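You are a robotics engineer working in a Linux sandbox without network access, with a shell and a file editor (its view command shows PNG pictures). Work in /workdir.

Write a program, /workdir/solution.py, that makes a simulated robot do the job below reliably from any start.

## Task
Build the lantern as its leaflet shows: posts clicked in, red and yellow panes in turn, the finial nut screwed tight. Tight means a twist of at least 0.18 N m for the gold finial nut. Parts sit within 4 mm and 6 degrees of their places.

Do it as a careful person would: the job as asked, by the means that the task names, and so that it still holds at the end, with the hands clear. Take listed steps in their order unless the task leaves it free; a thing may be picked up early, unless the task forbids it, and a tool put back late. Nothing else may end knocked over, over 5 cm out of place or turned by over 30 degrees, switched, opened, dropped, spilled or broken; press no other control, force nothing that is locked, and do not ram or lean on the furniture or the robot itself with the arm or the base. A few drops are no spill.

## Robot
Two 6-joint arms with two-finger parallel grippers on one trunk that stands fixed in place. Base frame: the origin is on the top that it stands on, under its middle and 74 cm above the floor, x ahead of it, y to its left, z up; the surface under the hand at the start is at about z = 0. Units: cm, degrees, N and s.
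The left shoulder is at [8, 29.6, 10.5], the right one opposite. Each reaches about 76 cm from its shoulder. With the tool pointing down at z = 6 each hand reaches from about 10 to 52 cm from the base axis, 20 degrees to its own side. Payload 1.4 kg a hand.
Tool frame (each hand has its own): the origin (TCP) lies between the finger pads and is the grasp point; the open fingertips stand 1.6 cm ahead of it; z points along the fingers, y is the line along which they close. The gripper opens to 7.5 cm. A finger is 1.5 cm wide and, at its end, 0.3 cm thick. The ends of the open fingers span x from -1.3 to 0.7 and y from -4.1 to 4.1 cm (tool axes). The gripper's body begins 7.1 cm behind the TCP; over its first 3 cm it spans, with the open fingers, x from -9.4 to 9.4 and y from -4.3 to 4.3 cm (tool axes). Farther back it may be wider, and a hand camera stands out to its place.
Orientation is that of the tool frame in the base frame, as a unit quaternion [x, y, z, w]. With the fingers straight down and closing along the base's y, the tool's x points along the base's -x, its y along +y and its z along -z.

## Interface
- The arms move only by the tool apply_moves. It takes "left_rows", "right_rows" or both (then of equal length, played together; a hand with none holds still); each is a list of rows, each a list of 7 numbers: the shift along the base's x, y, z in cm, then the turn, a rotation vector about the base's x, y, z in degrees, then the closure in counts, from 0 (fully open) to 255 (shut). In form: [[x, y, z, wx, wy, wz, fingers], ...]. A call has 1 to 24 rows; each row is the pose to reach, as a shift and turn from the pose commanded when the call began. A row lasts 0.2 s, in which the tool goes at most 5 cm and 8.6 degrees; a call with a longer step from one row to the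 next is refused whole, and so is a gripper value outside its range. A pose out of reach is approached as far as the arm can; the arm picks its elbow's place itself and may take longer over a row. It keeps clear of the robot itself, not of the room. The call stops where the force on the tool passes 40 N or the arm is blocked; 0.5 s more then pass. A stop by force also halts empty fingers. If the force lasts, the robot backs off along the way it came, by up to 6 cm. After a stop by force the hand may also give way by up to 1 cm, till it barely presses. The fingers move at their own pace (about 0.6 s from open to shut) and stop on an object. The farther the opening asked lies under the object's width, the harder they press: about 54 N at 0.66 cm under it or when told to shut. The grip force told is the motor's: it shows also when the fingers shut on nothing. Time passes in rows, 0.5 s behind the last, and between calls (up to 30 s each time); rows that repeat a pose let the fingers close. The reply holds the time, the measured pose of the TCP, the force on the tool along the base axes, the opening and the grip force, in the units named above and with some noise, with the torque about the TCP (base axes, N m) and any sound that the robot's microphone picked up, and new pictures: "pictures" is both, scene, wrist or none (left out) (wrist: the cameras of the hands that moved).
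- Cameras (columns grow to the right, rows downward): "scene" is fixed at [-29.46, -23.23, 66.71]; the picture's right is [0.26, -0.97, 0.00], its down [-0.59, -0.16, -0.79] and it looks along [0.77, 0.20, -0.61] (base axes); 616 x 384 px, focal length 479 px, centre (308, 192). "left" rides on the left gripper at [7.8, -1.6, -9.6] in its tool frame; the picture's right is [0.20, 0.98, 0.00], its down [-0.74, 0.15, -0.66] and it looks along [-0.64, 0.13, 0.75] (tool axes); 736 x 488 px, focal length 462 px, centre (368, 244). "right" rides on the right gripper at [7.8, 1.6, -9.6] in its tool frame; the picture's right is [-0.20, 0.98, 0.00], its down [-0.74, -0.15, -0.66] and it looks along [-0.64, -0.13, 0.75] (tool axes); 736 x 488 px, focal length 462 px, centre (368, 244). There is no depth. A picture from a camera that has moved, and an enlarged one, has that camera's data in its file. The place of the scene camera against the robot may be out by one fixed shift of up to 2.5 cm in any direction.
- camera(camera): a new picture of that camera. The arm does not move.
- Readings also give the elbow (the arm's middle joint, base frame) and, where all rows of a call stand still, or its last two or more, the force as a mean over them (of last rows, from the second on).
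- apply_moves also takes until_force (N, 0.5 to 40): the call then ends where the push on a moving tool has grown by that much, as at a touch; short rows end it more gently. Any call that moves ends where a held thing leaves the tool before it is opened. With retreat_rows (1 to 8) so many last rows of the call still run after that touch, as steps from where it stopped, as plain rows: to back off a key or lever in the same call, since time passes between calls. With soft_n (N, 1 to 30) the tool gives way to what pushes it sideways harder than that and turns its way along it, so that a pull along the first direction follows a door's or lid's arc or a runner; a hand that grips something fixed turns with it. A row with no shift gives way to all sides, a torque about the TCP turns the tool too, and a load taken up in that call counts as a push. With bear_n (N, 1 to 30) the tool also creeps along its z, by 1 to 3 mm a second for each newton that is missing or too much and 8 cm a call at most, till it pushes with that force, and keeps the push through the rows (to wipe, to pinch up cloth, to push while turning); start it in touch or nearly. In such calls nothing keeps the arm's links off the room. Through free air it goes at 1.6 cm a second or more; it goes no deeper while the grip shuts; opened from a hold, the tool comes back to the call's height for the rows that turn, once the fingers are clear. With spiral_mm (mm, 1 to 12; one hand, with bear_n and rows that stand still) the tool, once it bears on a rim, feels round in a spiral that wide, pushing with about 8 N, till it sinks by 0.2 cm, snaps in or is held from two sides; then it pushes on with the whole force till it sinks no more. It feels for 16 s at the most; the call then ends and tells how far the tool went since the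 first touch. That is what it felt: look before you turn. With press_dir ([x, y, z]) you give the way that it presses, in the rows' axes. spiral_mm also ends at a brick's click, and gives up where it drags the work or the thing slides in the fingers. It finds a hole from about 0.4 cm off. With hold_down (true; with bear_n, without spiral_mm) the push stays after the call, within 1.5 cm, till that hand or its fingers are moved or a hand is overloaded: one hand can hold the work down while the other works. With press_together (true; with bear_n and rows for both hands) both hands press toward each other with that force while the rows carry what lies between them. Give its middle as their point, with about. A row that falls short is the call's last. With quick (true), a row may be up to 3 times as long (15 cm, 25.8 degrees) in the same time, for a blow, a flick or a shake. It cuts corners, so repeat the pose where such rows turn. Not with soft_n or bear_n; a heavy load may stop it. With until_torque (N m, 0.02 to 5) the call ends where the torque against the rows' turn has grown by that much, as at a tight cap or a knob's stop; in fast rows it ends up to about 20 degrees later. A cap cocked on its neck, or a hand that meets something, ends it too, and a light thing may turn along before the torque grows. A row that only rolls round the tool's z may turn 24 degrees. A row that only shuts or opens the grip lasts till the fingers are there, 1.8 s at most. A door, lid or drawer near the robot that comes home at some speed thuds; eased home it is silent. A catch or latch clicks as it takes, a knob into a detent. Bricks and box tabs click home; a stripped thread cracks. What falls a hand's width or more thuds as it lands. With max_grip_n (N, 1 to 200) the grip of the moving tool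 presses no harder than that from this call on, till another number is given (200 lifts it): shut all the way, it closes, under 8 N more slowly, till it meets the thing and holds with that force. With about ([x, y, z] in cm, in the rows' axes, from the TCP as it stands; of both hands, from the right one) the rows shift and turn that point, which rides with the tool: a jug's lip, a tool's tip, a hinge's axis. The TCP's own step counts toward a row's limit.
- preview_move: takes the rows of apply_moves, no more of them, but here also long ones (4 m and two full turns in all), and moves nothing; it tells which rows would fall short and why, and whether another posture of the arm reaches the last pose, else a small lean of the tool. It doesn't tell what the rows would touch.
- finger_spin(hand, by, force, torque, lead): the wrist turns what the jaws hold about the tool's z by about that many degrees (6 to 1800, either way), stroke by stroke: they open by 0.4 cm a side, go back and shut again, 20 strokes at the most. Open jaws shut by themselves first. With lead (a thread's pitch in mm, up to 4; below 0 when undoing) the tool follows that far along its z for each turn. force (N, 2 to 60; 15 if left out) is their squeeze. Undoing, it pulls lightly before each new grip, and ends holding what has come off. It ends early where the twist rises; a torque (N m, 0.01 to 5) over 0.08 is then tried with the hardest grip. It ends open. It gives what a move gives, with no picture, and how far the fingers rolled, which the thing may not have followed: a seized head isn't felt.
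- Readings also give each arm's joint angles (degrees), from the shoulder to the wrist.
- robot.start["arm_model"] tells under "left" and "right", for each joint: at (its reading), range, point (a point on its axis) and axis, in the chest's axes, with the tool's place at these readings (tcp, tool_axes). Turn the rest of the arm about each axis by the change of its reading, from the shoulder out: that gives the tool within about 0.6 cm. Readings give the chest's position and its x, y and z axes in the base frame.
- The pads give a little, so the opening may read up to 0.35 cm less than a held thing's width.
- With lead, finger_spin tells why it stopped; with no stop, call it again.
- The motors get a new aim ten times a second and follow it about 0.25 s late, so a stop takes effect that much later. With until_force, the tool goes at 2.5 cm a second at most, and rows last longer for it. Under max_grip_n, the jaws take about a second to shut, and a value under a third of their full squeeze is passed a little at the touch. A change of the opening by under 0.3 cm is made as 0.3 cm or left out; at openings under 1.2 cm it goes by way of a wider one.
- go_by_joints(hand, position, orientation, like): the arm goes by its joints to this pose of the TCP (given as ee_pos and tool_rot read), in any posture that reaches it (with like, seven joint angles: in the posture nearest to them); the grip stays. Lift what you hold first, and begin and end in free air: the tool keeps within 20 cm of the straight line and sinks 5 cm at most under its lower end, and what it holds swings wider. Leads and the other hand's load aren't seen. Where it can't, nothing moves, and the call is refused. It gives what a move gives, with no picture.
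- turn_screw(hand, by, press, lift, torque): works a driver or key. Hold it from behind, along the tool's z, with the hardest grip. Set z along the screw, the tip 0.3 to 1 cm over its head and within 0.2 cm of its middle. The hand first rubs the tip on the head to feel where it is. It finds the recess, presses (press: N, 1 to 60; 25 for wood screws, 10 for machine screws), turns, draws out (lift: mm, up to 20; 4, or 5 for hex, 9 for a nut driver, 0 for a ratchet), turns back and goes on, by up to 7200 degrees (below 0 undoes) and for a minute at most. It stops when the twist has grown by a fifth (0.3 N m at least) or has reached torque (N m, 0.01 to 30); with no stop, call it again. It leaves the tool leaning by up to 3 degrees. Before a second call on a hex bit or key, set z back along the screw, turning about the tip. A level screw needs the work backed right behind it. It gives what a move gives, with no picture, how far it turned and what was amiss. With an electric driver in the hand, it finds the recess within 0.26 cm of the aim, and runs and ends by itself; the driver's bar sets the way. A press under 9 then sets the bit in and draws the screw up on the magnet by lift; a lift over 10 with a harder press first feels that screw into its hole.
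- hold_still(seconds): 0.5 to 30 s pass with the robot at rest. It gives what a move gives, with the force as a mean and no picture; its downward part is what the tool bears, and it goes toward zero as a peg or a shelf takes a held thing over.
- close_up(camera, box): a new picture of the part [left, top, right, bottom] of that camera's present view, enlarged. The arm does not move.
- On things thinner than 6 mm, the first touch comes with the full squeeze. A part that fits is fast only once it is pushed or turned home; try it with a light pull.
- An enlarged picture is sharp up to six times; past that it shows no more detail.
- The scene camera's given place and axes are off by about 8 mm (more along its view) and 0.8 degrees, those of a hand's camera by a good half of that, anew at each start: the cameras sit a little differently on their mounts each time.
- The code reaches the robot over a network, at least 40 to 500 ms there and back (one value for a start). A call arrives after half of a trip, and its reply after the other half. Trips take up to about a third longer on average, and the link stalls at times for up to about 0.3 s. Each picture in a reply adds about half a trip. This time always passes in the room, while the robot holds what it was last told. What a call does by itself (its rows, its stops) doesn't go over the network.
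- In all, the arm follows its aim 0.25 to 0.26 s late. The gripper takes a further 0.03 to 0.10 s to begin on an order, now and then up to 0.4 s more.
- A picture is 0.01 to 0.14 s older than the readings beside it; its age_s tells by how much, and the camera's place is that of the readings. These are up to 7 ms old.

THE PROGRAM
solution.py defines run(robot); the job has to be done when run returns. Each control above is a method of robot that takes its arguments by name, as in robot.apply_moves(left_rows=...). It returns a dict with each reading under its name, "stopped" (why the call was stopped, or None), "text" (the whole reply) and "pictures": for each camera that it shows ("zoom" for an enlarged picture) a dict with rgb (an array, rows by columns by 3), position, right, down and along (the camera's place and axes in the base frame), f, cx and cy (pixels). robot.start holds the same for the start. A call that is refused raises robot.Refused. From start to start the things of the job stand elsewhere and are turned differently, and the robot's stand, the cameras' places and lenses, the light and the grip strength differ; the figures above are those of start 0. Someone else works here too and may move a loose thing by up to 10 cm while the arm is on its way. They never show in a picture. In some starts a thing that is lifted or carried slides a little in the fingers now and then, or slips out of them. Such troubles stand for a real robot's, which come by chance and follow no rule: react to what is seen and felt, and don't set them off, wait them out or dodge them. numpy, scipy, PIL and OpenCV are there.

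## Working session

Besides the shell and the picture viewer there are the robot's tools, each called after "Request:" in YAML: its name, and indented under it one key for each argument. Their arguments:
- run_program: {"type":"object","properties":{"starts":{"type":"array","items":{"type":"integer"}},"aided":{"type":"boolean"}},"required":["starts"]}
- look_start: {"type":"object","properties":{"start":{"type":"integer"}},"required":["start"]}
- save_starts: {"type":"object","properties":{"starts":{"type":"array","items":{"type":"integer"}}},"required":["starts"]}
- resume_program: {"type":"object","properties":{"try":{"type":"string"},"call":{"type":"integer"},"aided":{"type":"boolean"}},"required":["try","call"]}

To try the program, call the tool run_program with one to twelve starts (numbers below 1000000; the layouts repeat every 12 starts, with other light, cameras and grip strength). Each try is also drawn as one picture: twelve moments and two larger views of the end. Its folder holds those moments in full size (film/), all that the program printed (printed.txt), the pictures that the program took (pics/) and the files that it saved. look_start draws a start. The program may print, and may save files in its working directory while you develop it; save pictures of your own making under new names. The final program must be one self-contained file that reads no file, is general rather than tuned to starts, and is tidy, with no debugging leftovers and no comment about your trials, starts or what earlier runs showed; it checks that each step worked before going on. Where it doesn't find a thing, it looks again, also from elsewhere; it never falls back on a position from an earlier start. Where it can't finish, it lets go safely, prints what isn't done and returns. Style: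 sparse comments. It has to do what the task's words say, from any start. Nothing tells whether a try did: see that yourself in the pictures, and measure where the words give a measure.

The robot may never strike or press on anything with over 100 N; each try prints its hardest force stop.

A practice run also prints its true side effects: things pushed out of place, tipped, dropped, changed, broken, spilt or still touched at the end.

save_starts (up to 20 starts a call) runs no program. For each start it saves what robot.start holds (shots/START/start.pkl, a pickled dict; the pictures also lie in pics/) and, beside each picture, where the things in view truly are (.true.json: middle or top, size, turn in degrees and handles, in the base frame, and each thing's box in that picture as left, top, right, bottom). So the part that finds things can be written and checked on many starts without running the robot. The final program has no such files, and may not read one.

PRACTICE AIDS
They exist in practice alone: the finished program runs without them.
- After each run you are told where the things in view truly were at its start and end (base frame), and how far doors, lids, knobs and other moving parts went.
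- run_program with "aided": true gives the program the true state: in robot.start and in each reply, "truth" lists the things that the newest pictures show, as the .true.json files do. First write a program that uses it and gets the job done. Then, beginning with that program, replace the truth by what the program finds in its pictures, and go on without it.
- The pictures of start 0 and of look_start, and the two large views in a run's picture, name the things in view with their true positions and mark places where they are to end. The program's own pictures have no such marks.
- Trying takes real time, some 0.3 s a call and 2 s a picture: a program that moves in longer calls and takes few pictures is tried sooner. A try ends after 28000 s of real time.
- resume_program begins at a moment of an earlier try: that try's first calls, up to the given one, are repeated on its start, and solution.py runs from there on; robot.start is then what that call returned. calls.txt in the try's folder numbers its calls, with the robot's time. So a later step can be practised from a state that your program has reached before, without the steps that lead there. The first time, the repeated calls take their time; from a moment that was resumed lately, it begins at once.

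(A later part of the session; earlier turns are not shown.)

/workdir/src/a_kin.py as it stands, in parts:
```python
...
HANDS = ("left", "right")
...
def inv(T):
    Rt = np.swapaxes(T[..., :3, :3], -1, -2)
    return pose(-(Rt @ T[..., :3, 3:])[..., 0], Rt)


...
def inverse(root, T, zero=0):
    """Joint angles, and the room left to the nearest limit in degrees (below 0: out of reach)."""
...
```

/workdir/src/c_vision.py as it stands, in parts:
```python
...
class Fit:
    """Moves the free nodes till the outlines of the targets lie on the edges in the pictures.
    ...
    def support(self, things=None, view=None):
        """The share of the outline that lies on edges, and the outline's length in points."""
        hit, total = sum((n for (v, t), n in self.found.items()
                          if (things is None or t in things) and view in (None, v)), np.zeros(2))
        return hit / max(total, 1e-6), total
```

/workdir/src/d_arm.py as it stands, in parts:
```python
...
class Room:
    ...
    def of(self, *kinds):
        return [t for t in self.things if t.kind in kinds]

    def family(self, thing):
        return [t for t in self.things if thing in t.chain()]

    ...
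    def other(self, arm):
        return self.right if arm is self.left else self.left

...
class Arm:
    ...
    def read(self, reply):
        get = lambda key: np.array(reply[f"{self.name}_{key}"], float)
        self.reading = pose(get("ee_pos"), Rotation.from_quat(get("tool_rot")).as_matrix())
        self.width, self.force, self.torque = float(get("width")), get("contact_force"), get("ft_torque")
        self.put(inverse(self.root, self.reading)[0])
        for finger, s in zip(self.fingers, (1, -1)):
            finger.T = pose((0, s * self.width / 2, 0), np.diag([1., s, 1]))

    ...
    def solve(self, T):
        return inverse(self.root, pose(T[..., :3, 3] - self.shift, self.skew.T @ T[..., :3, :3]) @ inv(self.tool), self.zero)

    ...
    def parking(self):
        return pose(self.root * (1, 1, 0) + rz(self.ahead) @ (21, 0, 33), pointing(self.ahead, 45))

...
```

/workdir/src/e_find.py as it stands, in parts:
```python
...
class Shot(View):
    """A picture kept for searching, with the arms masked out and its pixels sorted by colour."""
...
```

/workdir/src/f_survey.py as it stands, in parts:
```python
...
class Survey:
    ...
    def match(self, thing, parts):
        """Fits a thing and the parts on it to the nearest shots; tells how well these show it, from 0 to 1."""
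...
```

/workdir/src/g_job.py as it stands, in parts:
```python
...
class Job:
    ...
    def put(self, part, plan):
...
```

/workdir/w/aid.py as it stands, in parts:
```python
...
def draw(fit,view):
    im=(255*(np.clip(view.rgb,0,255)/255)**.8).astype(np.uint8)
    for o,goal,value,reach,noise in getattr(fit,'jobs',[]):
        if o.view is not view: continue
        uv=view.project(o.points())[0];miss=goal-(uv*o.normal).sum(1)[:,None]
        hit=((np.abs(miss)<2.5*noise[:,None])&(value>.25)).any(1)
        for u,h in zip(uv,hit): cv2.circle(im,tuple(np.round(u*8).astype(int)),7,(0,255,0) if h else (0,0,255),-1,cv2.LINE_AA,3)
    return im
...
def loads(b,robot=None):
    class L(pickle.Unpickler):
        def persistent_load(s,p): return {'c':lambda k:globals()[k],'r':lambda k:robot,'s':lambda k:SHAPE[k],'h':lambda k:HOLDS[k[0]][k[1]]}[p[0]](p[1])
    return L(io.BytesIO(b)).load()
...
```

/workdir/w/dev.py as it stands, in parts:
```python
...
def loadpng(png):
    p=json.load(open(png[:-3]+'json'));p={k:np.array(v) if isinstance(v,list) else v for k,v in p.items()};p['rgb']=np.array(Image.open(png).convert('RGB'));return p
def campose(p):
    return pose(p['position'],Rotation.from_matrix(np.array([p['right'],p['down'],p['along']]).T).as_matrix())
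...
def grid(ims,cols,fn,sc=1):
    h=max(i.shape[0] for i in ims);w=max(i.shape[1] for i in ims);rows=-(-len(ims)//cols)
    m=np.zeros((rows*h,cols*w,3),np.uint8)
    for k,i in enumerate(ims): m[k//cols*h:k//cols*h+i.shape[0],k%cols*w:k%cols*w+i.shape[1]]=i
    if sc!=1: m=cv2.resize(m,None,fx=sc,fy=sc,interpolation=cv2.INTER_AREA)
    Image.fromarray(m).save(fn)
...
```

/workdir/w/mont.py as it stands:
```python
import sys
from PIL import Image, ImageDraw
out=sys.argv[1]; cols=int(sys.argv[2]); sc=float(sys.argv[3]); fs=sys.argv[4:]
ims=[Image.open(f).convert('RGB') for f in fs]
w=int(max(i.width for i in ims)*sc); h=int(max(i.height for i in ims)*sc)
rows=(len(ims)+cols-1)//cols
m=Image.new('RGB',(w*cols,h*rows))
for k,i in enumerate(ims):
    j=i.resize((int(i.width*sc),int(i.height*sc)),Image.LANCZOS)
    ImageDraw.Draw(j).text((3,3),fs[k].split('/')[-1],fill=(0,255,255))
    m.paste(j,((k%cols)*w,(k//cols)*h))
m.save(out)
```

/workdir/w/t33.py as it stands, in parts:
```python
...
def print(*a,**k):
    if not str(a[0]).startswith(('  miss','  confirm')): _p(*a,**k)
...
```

View /workdir/runs/024_start25/film.png

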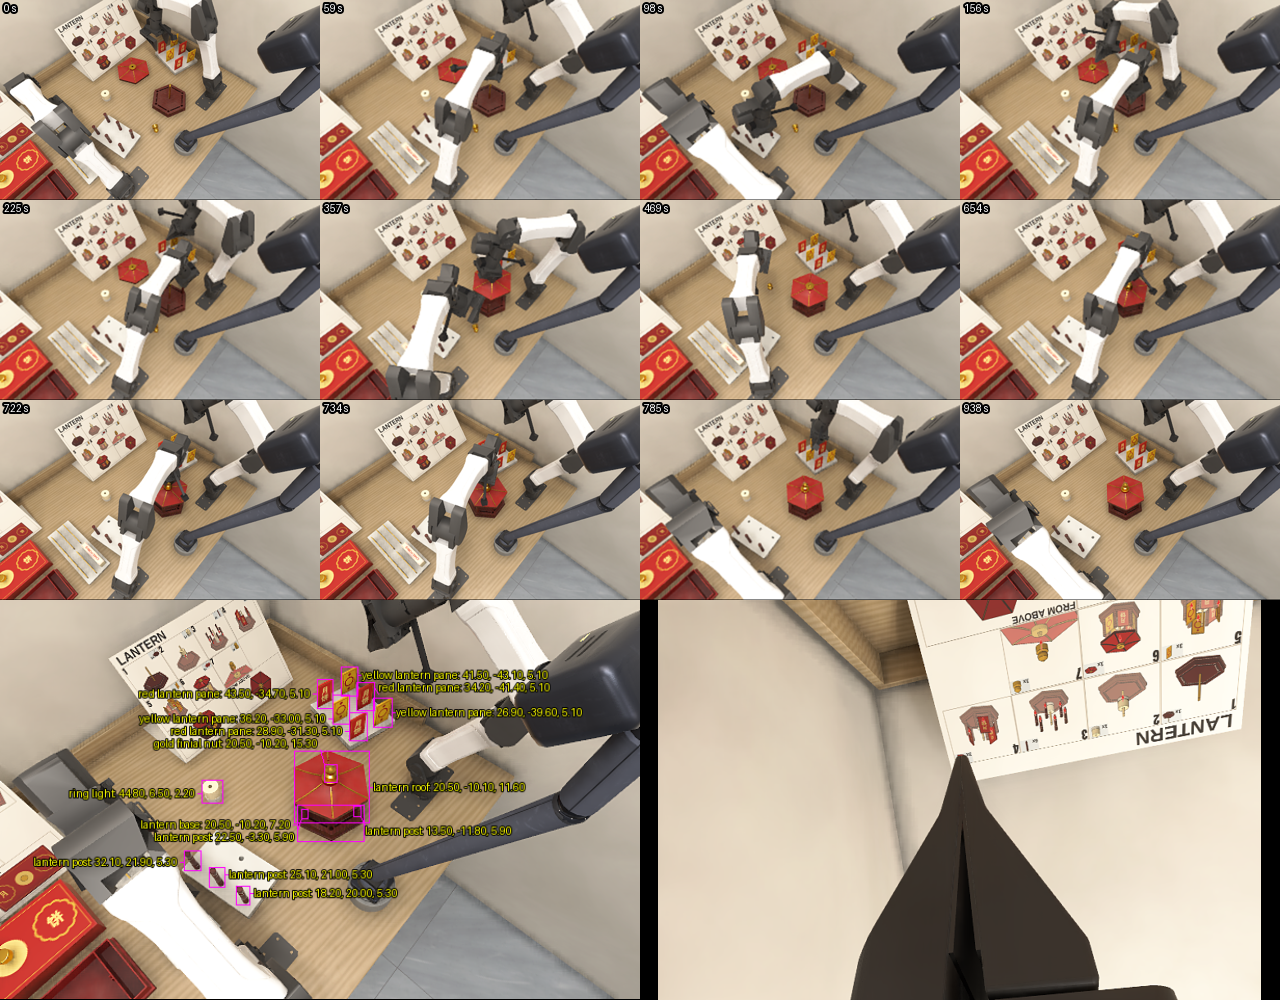

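```bash
cd /workdir/runs/024_start25; ls f02* f01[67]* k0[12]* | tr '\n' ' '; cd ../..; python3 w/mont.py w/m1.png 2 1.2 runs/024_start25/f0209_*; cat w/lib.py; cat w/t38.py; grep -v "scan\|sighting" runs/024_start25/printed.txt | sed -n '1,/ROOF/p' | cut -c1-200 | head -70
```

```text
f0161_0_fix_roof.jpg f0170_0_fix_base.jpg f0170_1_fix_base.jpg f0176_0_fix_base.jpg f0176_1_fix_base.jpg f0209_0_fix_base.jpg f0209_1_fix_base.jpg f0216_0_fix_base.jpg f0216_1_fix_base.jpg f0222_0_fix_nut.jpg f0225_0_fix_nut.jpg f0239_0_glance_nut.jpg f0241_0_fix_nut.jpg f0243_0_fix_nut.jpg f0259_0_fix_nut.jpg f0262_0_fix_nut.jpg f0269_0_fix_base.jpg f0269_1_fix_base.jpg f0273_0_fix_base.jpg f0273_1_fix_base.jpg k0101.pkl k0113.pkl k0117.pkl k0120.pkl k0133.pkl k0138.pkl k0152.pkl k0157.pkl k0159.pkl k0161.pkl k0170.pkl k0176.pkl k0188.pkl k0197.pkl k0209.pkl k0216.pkl k0222.pkl k0225.pkl k0239.pkl k0241.pkl k0243.pkl k0259.pkl k0262.pkl k0269.pkl k0273.pkl import glob
exec(''.join(open(f).read() for f in sorted(glob.glob('/workdir/src/*.py'))))
exec(open('/workdir/w/dev.py').read());exec(open('/workdir/w/aid.py').read())
np.set_printoptions(suppress=True,precision=2,linewidth=180)
class Fake:
    class Refused(Exception): pass
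    def __init__(s,start): s.start=start
def loadfit(run,n):
    k=pickle.load(open(f'{run}/k{n:04d}.pkl','rb'));P=sorted((f for f in glob.glob(run+'/pics/*.png') if '/000_' not in f),key=lambda f:int(f.split('/')[-1].split('_')[0]))
    N=[Node(kind,T) for kind,T,_ in k['nodes']]
    for nd,(_,_,p) in zip(N,k['nodes']): nd.parent=None if p is None else N[p]
    looks=[]
    for (pos,f,i),c,T in k['looks']:
        p=loadpng(P[i-1]);assert norm(p['position']-pos)<.05,(p['position'],pos)
        looks.append((View(p,N[c]),[N[t] for t in T]))
    return Fit(looks,{N[i]:x for i,x in k['free'].items()},[N[i] for i in k['things']]),k['truth']
exec(open('w/lib.py').read())
import sys,re
run=sys.argv[1]
for f in sorted(glob.glob(run+'/k*.pkl')):
    n=int(f[-8:-4])
    if len(sys.argv)>2 and str(n) not in sys.argv[2:]: continue
    fit,truth=loadfit(run,n)
    hand=[nd for nd in fit.free if nd.kind=='palm'][0]
    cm=1/np.sqrt(fit.free[hand][1][0,0])/.4
    if cm<1: continue
    before={nd:nd.T for nd in fit.free};t0=time.time()
    fam=[t for t in fit.looks[0][1] if not any(c.kind=='palm' for c in t.chain())]
    def sup(): return ' '.join('%.2f:%d'%fit.support(None,v) for v,_ in fit.looks)
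    fit.refine((1.2,.8,.5,.25,.15));a=sup();A={nd:nd.T for nd in fit.free};t1=time.time()
    for nd,T in before.items(): nd.T=T
    Fit([(v,fam) for v,_ in fit.looks],fit.free,fit.things).rough(1.8)
    fit.refine((.8,.5,.25,.15));b=sup()
    print(n,fam[0].kind,a,'|',b,'diff',np.round([apart(A[nd],nd.T)[0] for nd in fit.free if nd.kind=='palm'],2),round(t1-t0,1),round(time.time()-t1,1),flush=True)
mount left [  0.81 199.95]
mount right [  0.73 208.13]
  sweep 887 [0.13 0.3  0.45]
calib 0.56 [0.67 0.65]
CHECKPOINT 45 t=80
POST  [ 27.4 -11.6   1.4] 12.8 right lean 15.0 15.0
  [48] fix post rack: 0.99:116 all 0.97:437 palm(8.9,0.3) post rack(0.5,0.1)
  [51] fix post rack: 0.97:118 all 0.97:419 palm(0.8,0.1) post rack(0.5,0.1)
  [55] closed right lag [-0.1 -0.6  0.3] F [ 0.9 -0.1  0.5] tq [-0.03  0.02  0.02] w 1.26 []
  watch 524 14.3 [[10. 13. 24.]] [-57. -17. 105.  62.  12. -32.]
  [61] fix base: 0.94:155/0.95:70 all 0.94:226 | 1.00:68/0.97:33 all 0.99:101 palm(3.4,0.5) palm(2.8,0.6) post(0.4,0.4) base(0.2,0.0)
  [66] fix base: 0.94:194/0.91:70 all 0.94:264 | 1.00:61/0.97:31 all 0.99:93 palm(0.8,0.2) palm(1.0,0.1) post(0.1,0.2) base(0.5,0.0)
  miss [0.15 0.33] ([0.4, 0.4, 0.1], [26.9, -12.1, 7.3], -113.0, 1) ([0.4, 0.2, -0.0], [19.8, -12.8, 7.2], 66.0, 0)
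  [70] lower 0.4 at [-0.03  0.02  0.57] right lag [-0.1 -0.2  1.2] F [ 0.2 -0.4  2.2] tq [-0.06  0.03  0.02] w 1.25 []
  [71] lower -0.1 at [-0.05 -0.01  0.09] right lag [-0.7 -0.4  2.6] F [1.4 1.3 9.4] tq [-0.05  0.07  0.  ] w 1.25 []
  [72] press at [-0.03 -0.01 -0.04] 0.4 right lag [-1.  -0.5  4.2] F [ 1.3 -0.7 15.5] tq [-0.11  0.02  0.01] w 1.26 ['heard: snap']
  [77] fix base: 0.97:139 all 0.96:211 | 0.97:59 all 0.96:102 palm(0.7,0.1) palm(1.0,0.1) base(0.2,0.0)
  confirm post [  0.96 114.87] 0.05 0.1 ([0.4, 0.4, 0.0], [26.9, -12.0, 5.9], -113.0, 0)
CHECKPOINT 77 t=118
POST  [15.7 -6.9  1.4] 13.1 left lean 10.0 10.0
  [82] fix post rack: 1.00:43 all 0.93:137 palm(2.9,0.5) post rack(0.3,0.2)
  [85] fix post rack: 1.00:61 all 0.92:232 palm(0.7,0.0) post rack(0.4,0.1)
  [87] closed left lag [-0.7  1.4  0.8] F [-1.8  2.2 -0.2] tq [ 0.07 -0.01 -0.01] w 1.25 []
  [90] glance base: 0.99:188/0.89:71 all 0.96:303 palm(2.0,0.6) post(1.5,1.0) base(0.1,0.0)
  watch 202 13.6 [[ 43. -23.  31.]] [-11.  11.  95.  82.  40. 100.]
  watch 262 13.7 [[ 46. -12.  27.]] [  7.  22.  85.  82.  39. 111.]
  [96] fix base: 0.95:407/0.84:59 all 0.93:527 | 0.97:293/0.93:28 all 0.95:367 palm(1.3,0.4) palm(3.8,0.3) post(1.0,0.2) base(0.3,0.0)
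  [101] fix base: 0.94:426/0.86:56 all 0.93:546 | 0.97:288/0.95:26 all 0.95:361 palm(1.0,0.1) palm(0.3,0.1) post(0.4,0.4) base(0.3,0.0)
  miss [0.23 0.24] ([0.2, 0.0, 0.0], [15.7, -7.0, 7.5], -144.0, 1) ([0.3, 0.2, -0.0], [19.8, -12.8, 7.2], 66.0, 0)
  [105] lower 0.4 at [-0.02 -0.    0.56] left lag [-0.4 -0.   0.5] F [-0.1 -3.8  0.7] tq [ 0.04  0.   -0.02] w 1.25 []
  [106] lower -0.1 at [0.06 0.03 0.17] left lag [0.2 0.2 2.7] F [ 0.3 -2.2  5.7] tq [ 0.05  0.03 -0.05] w 1.25 []
  [107] press at [-0.    0.03  0.09] 0.3 left lag [0.2 0.6 4.9] F [ 1.1 -3.7 11.5] tq [ 0.15  0.08 -0.02] w 1.25 []
  [108] press at [-0.08  0.02 -0.05] 0.4 left lag [-0.6  0.8  6.6] F [ 0.3 -0.2 12.7] tq [ 0.26  0.15 -0.06] w 1.26 ['heard: snap']
  [113] fix base: 0.96:396 all 0.94:513 | 0.96:286 all 0.94:369 palm(1.0,0.2) palm(0.3,0.1) base(0.2,0.0)
  confirm post [ 0.84 99.28] 0.07 0.5 ([0.2, 0.1, 0.1], [15.5, -7.0, 5.9], -144.0, 0)
CHECKPOINT 113 t=170
POST  [ 17.5 -19.3   1.4] 11.5 left lean 30.0 30.0
  [117] fix post rack: 0.88:56 all 0.94:249 palm(1.9,0.5) post rack(0.2,0.1)
  [120] fix post rack: 0.99:76 all 0.96:285 palm(0.8,0.1) post rack(0.1,0.2)
  [124] closed left lag [-0.6 -1.4 -0.2] F [ 0.7 -0.6  0.6] tq [-0.02 -0.01 -0.02] w 1.26 []
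  watch 105 13.0 [[ 38. -23.  31.]] [-12.  -8. 104.  78.  20. 111.]
  watch 108 12.9 [[ 38. -26.  32.]] [-18.  -7. 101.  79.  21. 107.]
  [133] fix base: 1.00:49/0.96:98 all 0.98:147 | 0.88:177/0.92:25 all 0.90:236 palm(3.4,0.6) palm(5.5,0.7) post(0.4,0.3) base(0.4,0.1)
  [138] fix base: 0.99:110/0.91:95 all 0.95:205 | 0.88:175/0.87:26 all 0.89:234 palm(1.6,0.4) palm(0.5,0.0) post(0.1,0.2) base(0.6,0.0)
  miss [0.22 0.59] ([0.6, 0.1, -0.0], [16.7, -19.5, 7.5], -154.0, 1) ([0.4, 0.2, -0.0], [19.8, -12.8, 7.2], 66.0, 0)
  [142] lower 0.4 at [0.01 0.06 0.58] left lag [-0.7  0.2 -0.2] F [ 1.4 -4.8  1.7] tq [0.04 0.03 0.  ] w 1.26 []
  [143] lower -0.1 at [0.05 0.1  0.01] left lag [-0.1  1.2  0.4] F [ 1.7 -7.   4.7] tq [0.13 0.01 0.  ] w 1.27 []
  [144] press at [-0.02  0.03 -0.06] 0.3 left lag [-0.4  1.5  2.7] F [-2.3  5.9 -0.7] tq [ 0.07  0.05 -0.01] w 1.26 []
  [145] press at [-0.09  0.02 -0.15] 0.3 left lag [-1.3  1.8  4.8] F [-0.2  4.2  4.6] tq [ 0.23  0.06 -0.04] w 1.26 []
  [146] press at [-0.07 -0.02 -0.19] 0.3 left lag [-2.   1.7  7.4] F [-1.4  7.5  6.3] tq [ 0.17  0.06 -0.01] w 1.26 []
  [147] press at [-0.14  0.03 -0.33] 0.1 left lag [-3.5  2.1  9. ] F [ 0.8 -0.2 12.7] tq [ 0.33  0.05 -0.02] w 1.26 ['heard: snap']
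  [152] fix base: 1.00:88 all 0.99:166 | 0.83:168 all 0.86:234 palm(1.5,0.1) palm(0.8,0.2) base(0.3,0.0)
  confirm post [  0.95 110.6 ] 0.04 0.3 ([0.6, 0.1, -0.0], [16.9, -19.4, 5.9], -154.0, 0)
CHECKPOINT 152 t=228
ROOF  [ 20.2 -12.5   9.9] 12.2 right lean 20.0 20.0
```

View /workdir/w/m1.png

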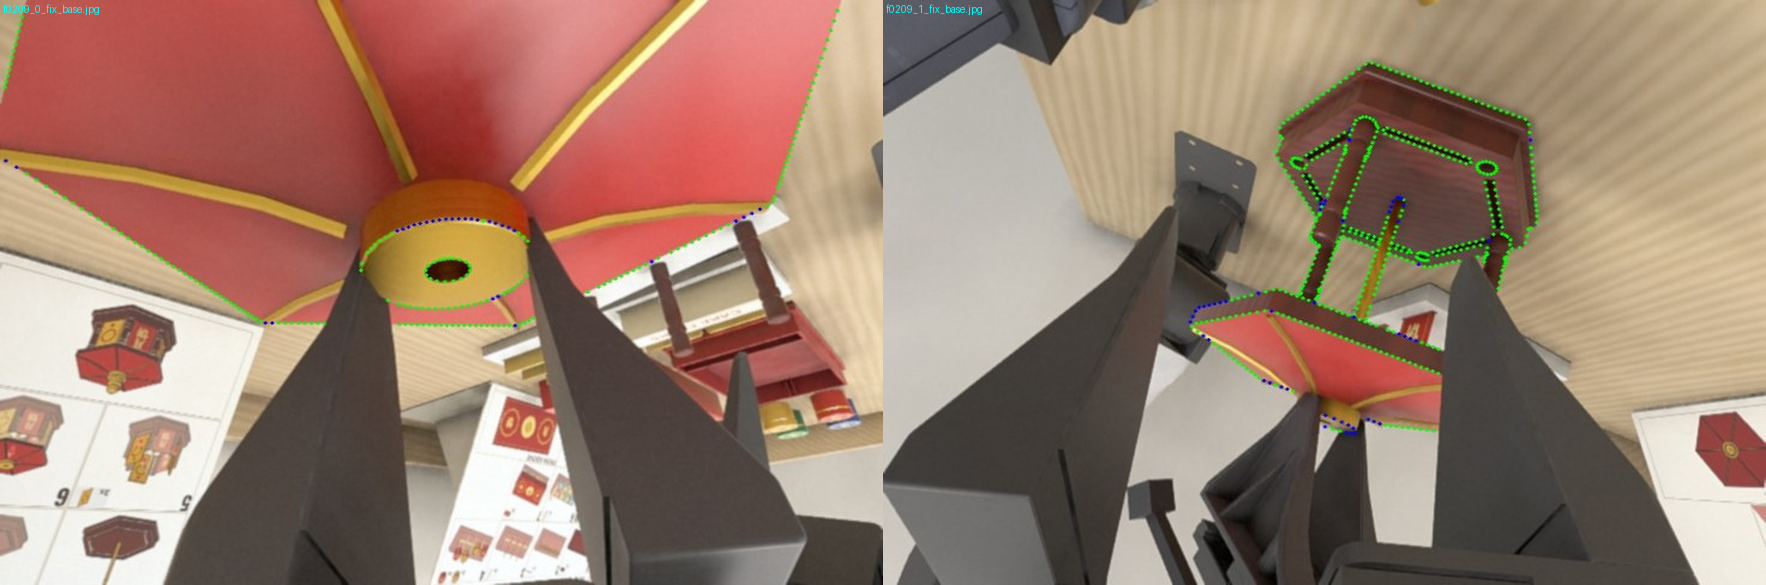

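```bash
cd /workdir; sed -n 420,448p runs/024_start25/calls.txt | cut -c1-110 | grep -n camera; ls runs/024_start25/pics/*.png | sort -t/ -k4 -n | tail -34 | head -10; python3 w/mont.py w/m1.png 4 0.6 $(ls runs/024_start25/pics/*.png | sort -t/ -k4 -n | tail -32 | head -8); cat w/dev.py
```

```text
3:422 747.0 s camera
4:423 747.1 s camera
8:427 756.7 s camera
10:429 758.5 s camera
13:432 765.4 s camera
15:434 770.9 s camera
18:437 779.3 s camera
21:440 787.1 s camera
23:442 788.7 s camera
25:444 790.8 s camera
28:447 799.2 s camera
runs/024_start25/pics/468_left.png
runs/024_start25/pics/469_right.png
runs/024_start25/pics/473_left.png
runs/024_start25/pics/475_left.png
runs/024_start25/pics/478_left.png
runs/024_start25/pics/480_left.png
runs/024_start25/pics/483_right.png
runs/024_start25/pics/487_right.png
runs/024_start25/pics/489_right.png
runs/024_start25/pics/491_right.png
import pickle,json,glob
from PIL import Image
def loadpng(png):
    p=json.load(open(png[:-3]+'json'));p={k:np.array(v) if isinstance(v,list) else v for k,v in p.items()};p['rgb']=np.array(Image.open(png).convert('RGB'));return p
def campose(p):
    return pose(p['position'],Rotation.from_matrix(np.array([p['right'],p['down'],p['along']]).T).as_matrix())
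def draw(fit,view,S=1,gamma=.8):
    im=(255*(np.clip(view.rgb,0,255)/255)**gamma).astype(np.uint8);im=cv2.resize(im,None,fx=S,fy=S,interpolation=cv2.INTER_CUBIC)
    for o,goal,value,reach,noise in fit.jobs:
        if o.view is not view: continue
        uv=view.project(o.points())[0];miss=goal-(uv*o.normal).sum(1)[:,None]
        hit=((np.abs(miss)<2.5*noise[:,None])&(value>.25)).any(1)
        for u,h in zip(uv,hit):
            cv2.circle(im,tuple(np.round(((u+.5)*S-.5)*8).astype(int)),8,(0,255,0) if h else (0,0,255),-1,cv2.LINE_AA,3)
    return im
def grid(ims,cols,fn,sc=1):
    h=max(i.shape[0] for i in ims);w=max(i.shape[1] for i in ims);rows=-(-len(ims)//cols)
    m=np.zeros((rows*h,cols*w,3),np.uint8)
    for k,i in enumerate(ims): m[k//cols*h:k//cols*h+i.shape[0],k%cols*w:k%cols*w+i.shape[1]]=i
    if sc!=1: m=cv2.resize(m,None,fx=sc,fy=sc,interpolation=cv2.INTER_AREA)
    Image.fromarray(m).save(fn)
def truth_nodes(things):
    out=[]
    for t in things:
        n=t['name'];c=np.array(t['centre']);R=rz(t['yaw'])
        k={'lantern base':'base','lantern roof':'roof','lantern post':'post','red lantern pane':'red','yellow lantern pane':'yellow','ring light':'ring','gold finial nut':'nut'}.get(n)
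        if k and k!='nut': out.append(Node(k,pose([c[0],c[1],t['foot_top_z'][0]],R)))
    return out
```

View /workdir/w/m1.png

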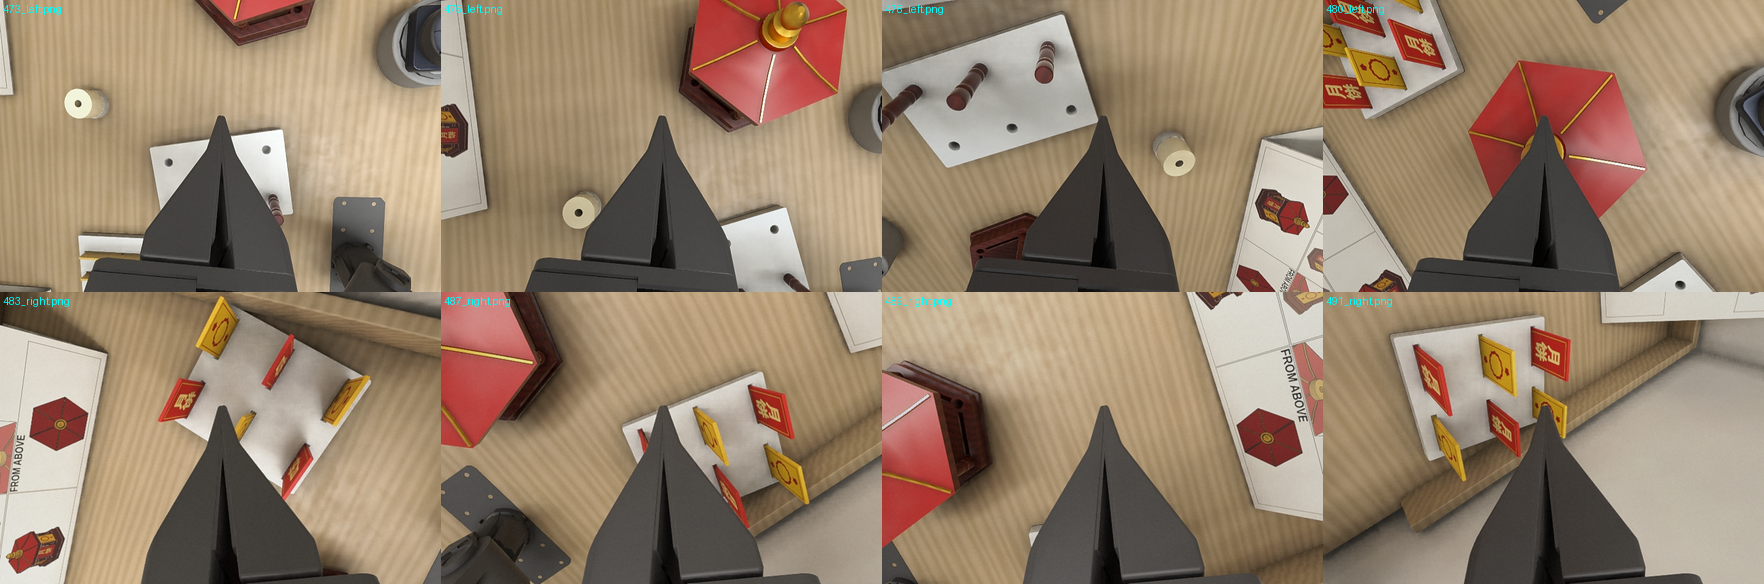

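```bash
cd /workdir; cat >> w/lib.py <<'EOF'
def loadjob(run,n):
    job=loads(open(f'{run}/s{n:04d}.pkl','rb').read(),None);job.room.whim=0;return job
def loadshots(job,run,a,b):
    out=[]
    for f in sorted(glob.glob(run+'/pics/*.png'),key=lambda f:int(f.split('/')[-1].split('_')[0])):
        n,name=f.split('/')[-1][:-4].split('_')
        if a<=int(n)<=b and name in HANDS:
            p=loadpng(f);arm=getattr(job.room,name);o=job.room.other(arm)
            for x in (arm,o): x.shift,x.skew,x.width=np.zeros(3),np.eye(3),0
            o.put(o.solve(o.parking())[0]);arm.put(inverse(arm.root,campose(p)@inv(arm.mount))[0]);out.append(Shot(p,arm));out[-1].name=n
    return out
EOF
cat > w/t43.py <<'EOF'
exec(open('w/lib.py').read())
run='runs/024_start25';job=loadjob(run,253);room=job.room;sv=job.survey
sv.shots=loadshots(job,run,427,444);print([s.name for s in sv.shots])
FITS=[];_r=Fit.refine
def rf(s,*a): FITS.append(s);return _r(s,*a)
Fit.refine=rf
rack=room.of('post rack')[0];fam=room.family(rack)
print(sv.match(rack,[t for t in fam if t is not rack]),[p.place for p in sv.absent]);fit=FITS[-1]
for v,_ in fit.looks: print(v.name,[np.round(fit.support([t],v),2) for t in fam])
grid([draw(fit,v) for v,_ in fit.looks],3,'w/m1.png',.8)
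EOF
python3 w/t43.py
```

```text
[]
nan []Traceback (most recent call last):
  File "/workdir/w/t43.py", line 8, in <module>
    print(sv.match(rack,[t for t in fam if t is not rack]),[p.place for p in sv.absent]);fit=FITS[-1]
                                                                                             ~~~~^^^^
IndexError: list index out of range
```

View /workdir/w/m1.png

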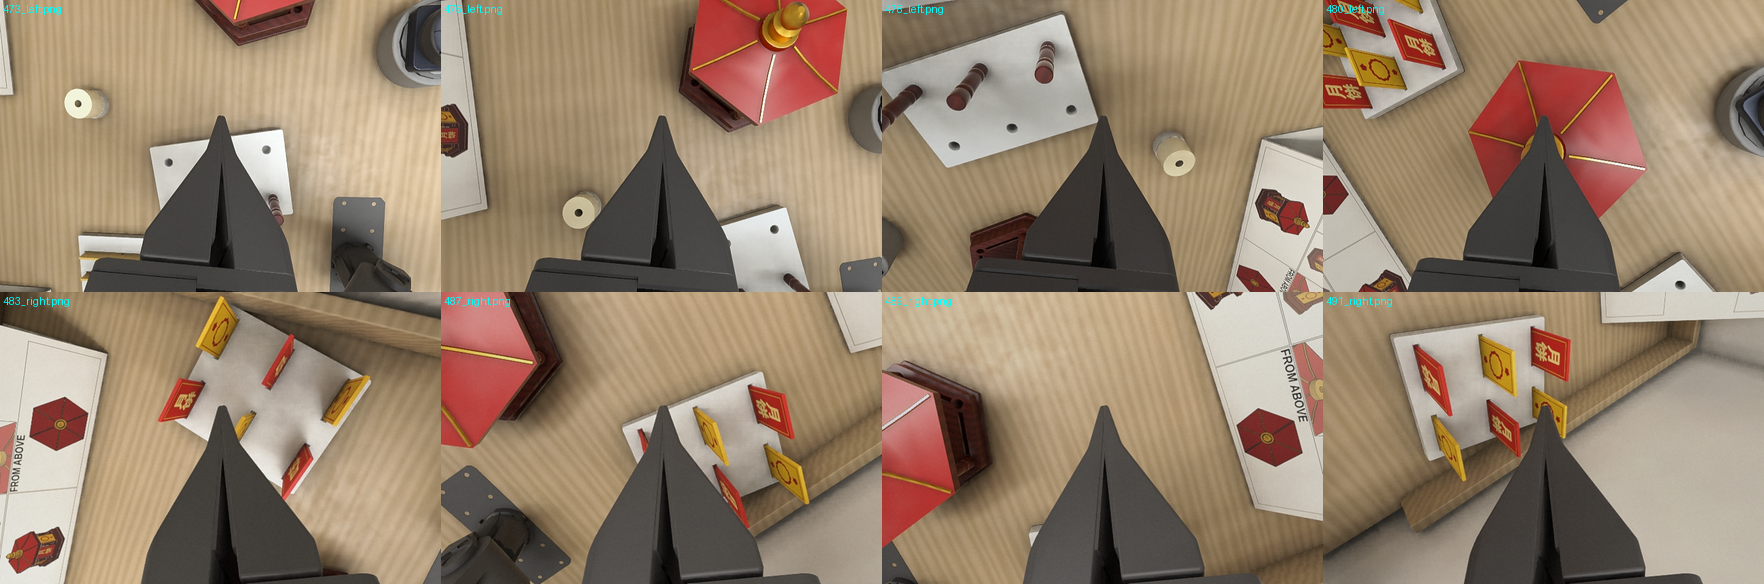

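```bash
cd /workdir; ls runs/024_start25/pics/*.png | sed 's/.*\///' | sort -n | tr '\n' ' '; grep -c camera runs/024_start25/calls.txt; tail -3 runs/024_start25/calls.txt
```

```text
000_left.png 000_right.png 000_scene.png 010_left.png 014_left.png 018_left.png 020_left.png 024_right.png 027_right.png 029_right.png 031_right.png 035_left.png 039_left.png 041_left.png 044_left.png 048_right.png 050_right.png 052_right.png 055_right.png 060_right.png 064_right.png 075_right.png 076_left.png 081_right.png 082_left.png 093_right.png 094_left.png 100_left.png 103_left.png 109_left.png 117_left.png 118_right.png 122_left.png 123_right.png 135_left.png 136_right.png 141_left.png 144_left.png 159_left.png 160_right.png 164_left.png 165_right.png 179_left.png 180_right.png 186_right.png 188_right.png 190_right.png 199_right.png 200_left.png 205_right.png 206_left.png 216_scene.png 219_right.png 220_left.png 225_scene.png 228_right.png 229_left.png 239_scene.png 242_right.png 243_left.png 250_right.png 251_zoom.png 258_zoom.png 261_zoom.png 276_zoom.png 278_zoom.png 280_zoom.png 298_zoom.png 301_zoom.png 307_left.png 308_right.png 311_left.png 312_right.png 330_scene.png 434_scene.png 440_scene.png 442_scene.png 446_scene.png 450_scene.png 454_scene.png 458_scene.png 462_scene.png 468_left.png 469_right.png 473_left.png 475_left.png 478_left.png 480_left.png 483_right.png 487_right.png 489_right.png 491_right.png 494_left.png 496_left.png 499_left.png 501_left.png 504_right.png 508_right.png 510_right.png 512_right.png 515_left.png 518_left.png 521_left.png 523_left.png 527_right.png 529_right.png 532_right.png 534_right.png 537_left.png 540_left.png 543_left.png 545_left.png 549_right.png 552_right.png 554_right.png 556_right.png 105
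505 934.2 s apply_moves
506 934.3 s camera
507 938.0 s apply_moves
```

```bash
cd /workdir; sed -i 's/427,444/473,491/' w/t43.py; python3 w/t43.py
```

```text
['473', '475', '478', '480', '483', '487', '489', '491']
0.6562727314523994 [array([24.54, 21.68,  0.98])]
478 [array([  0.73, 128.85]), array([ 0.79, 41.34]), array([ 0.21, 46.94]), array([ 0.92, 28.62])]
475 [array([ 0.89, 38.31]), array([0., 0.]), array([0., 0.]), array([0.06, 9.21])]
```

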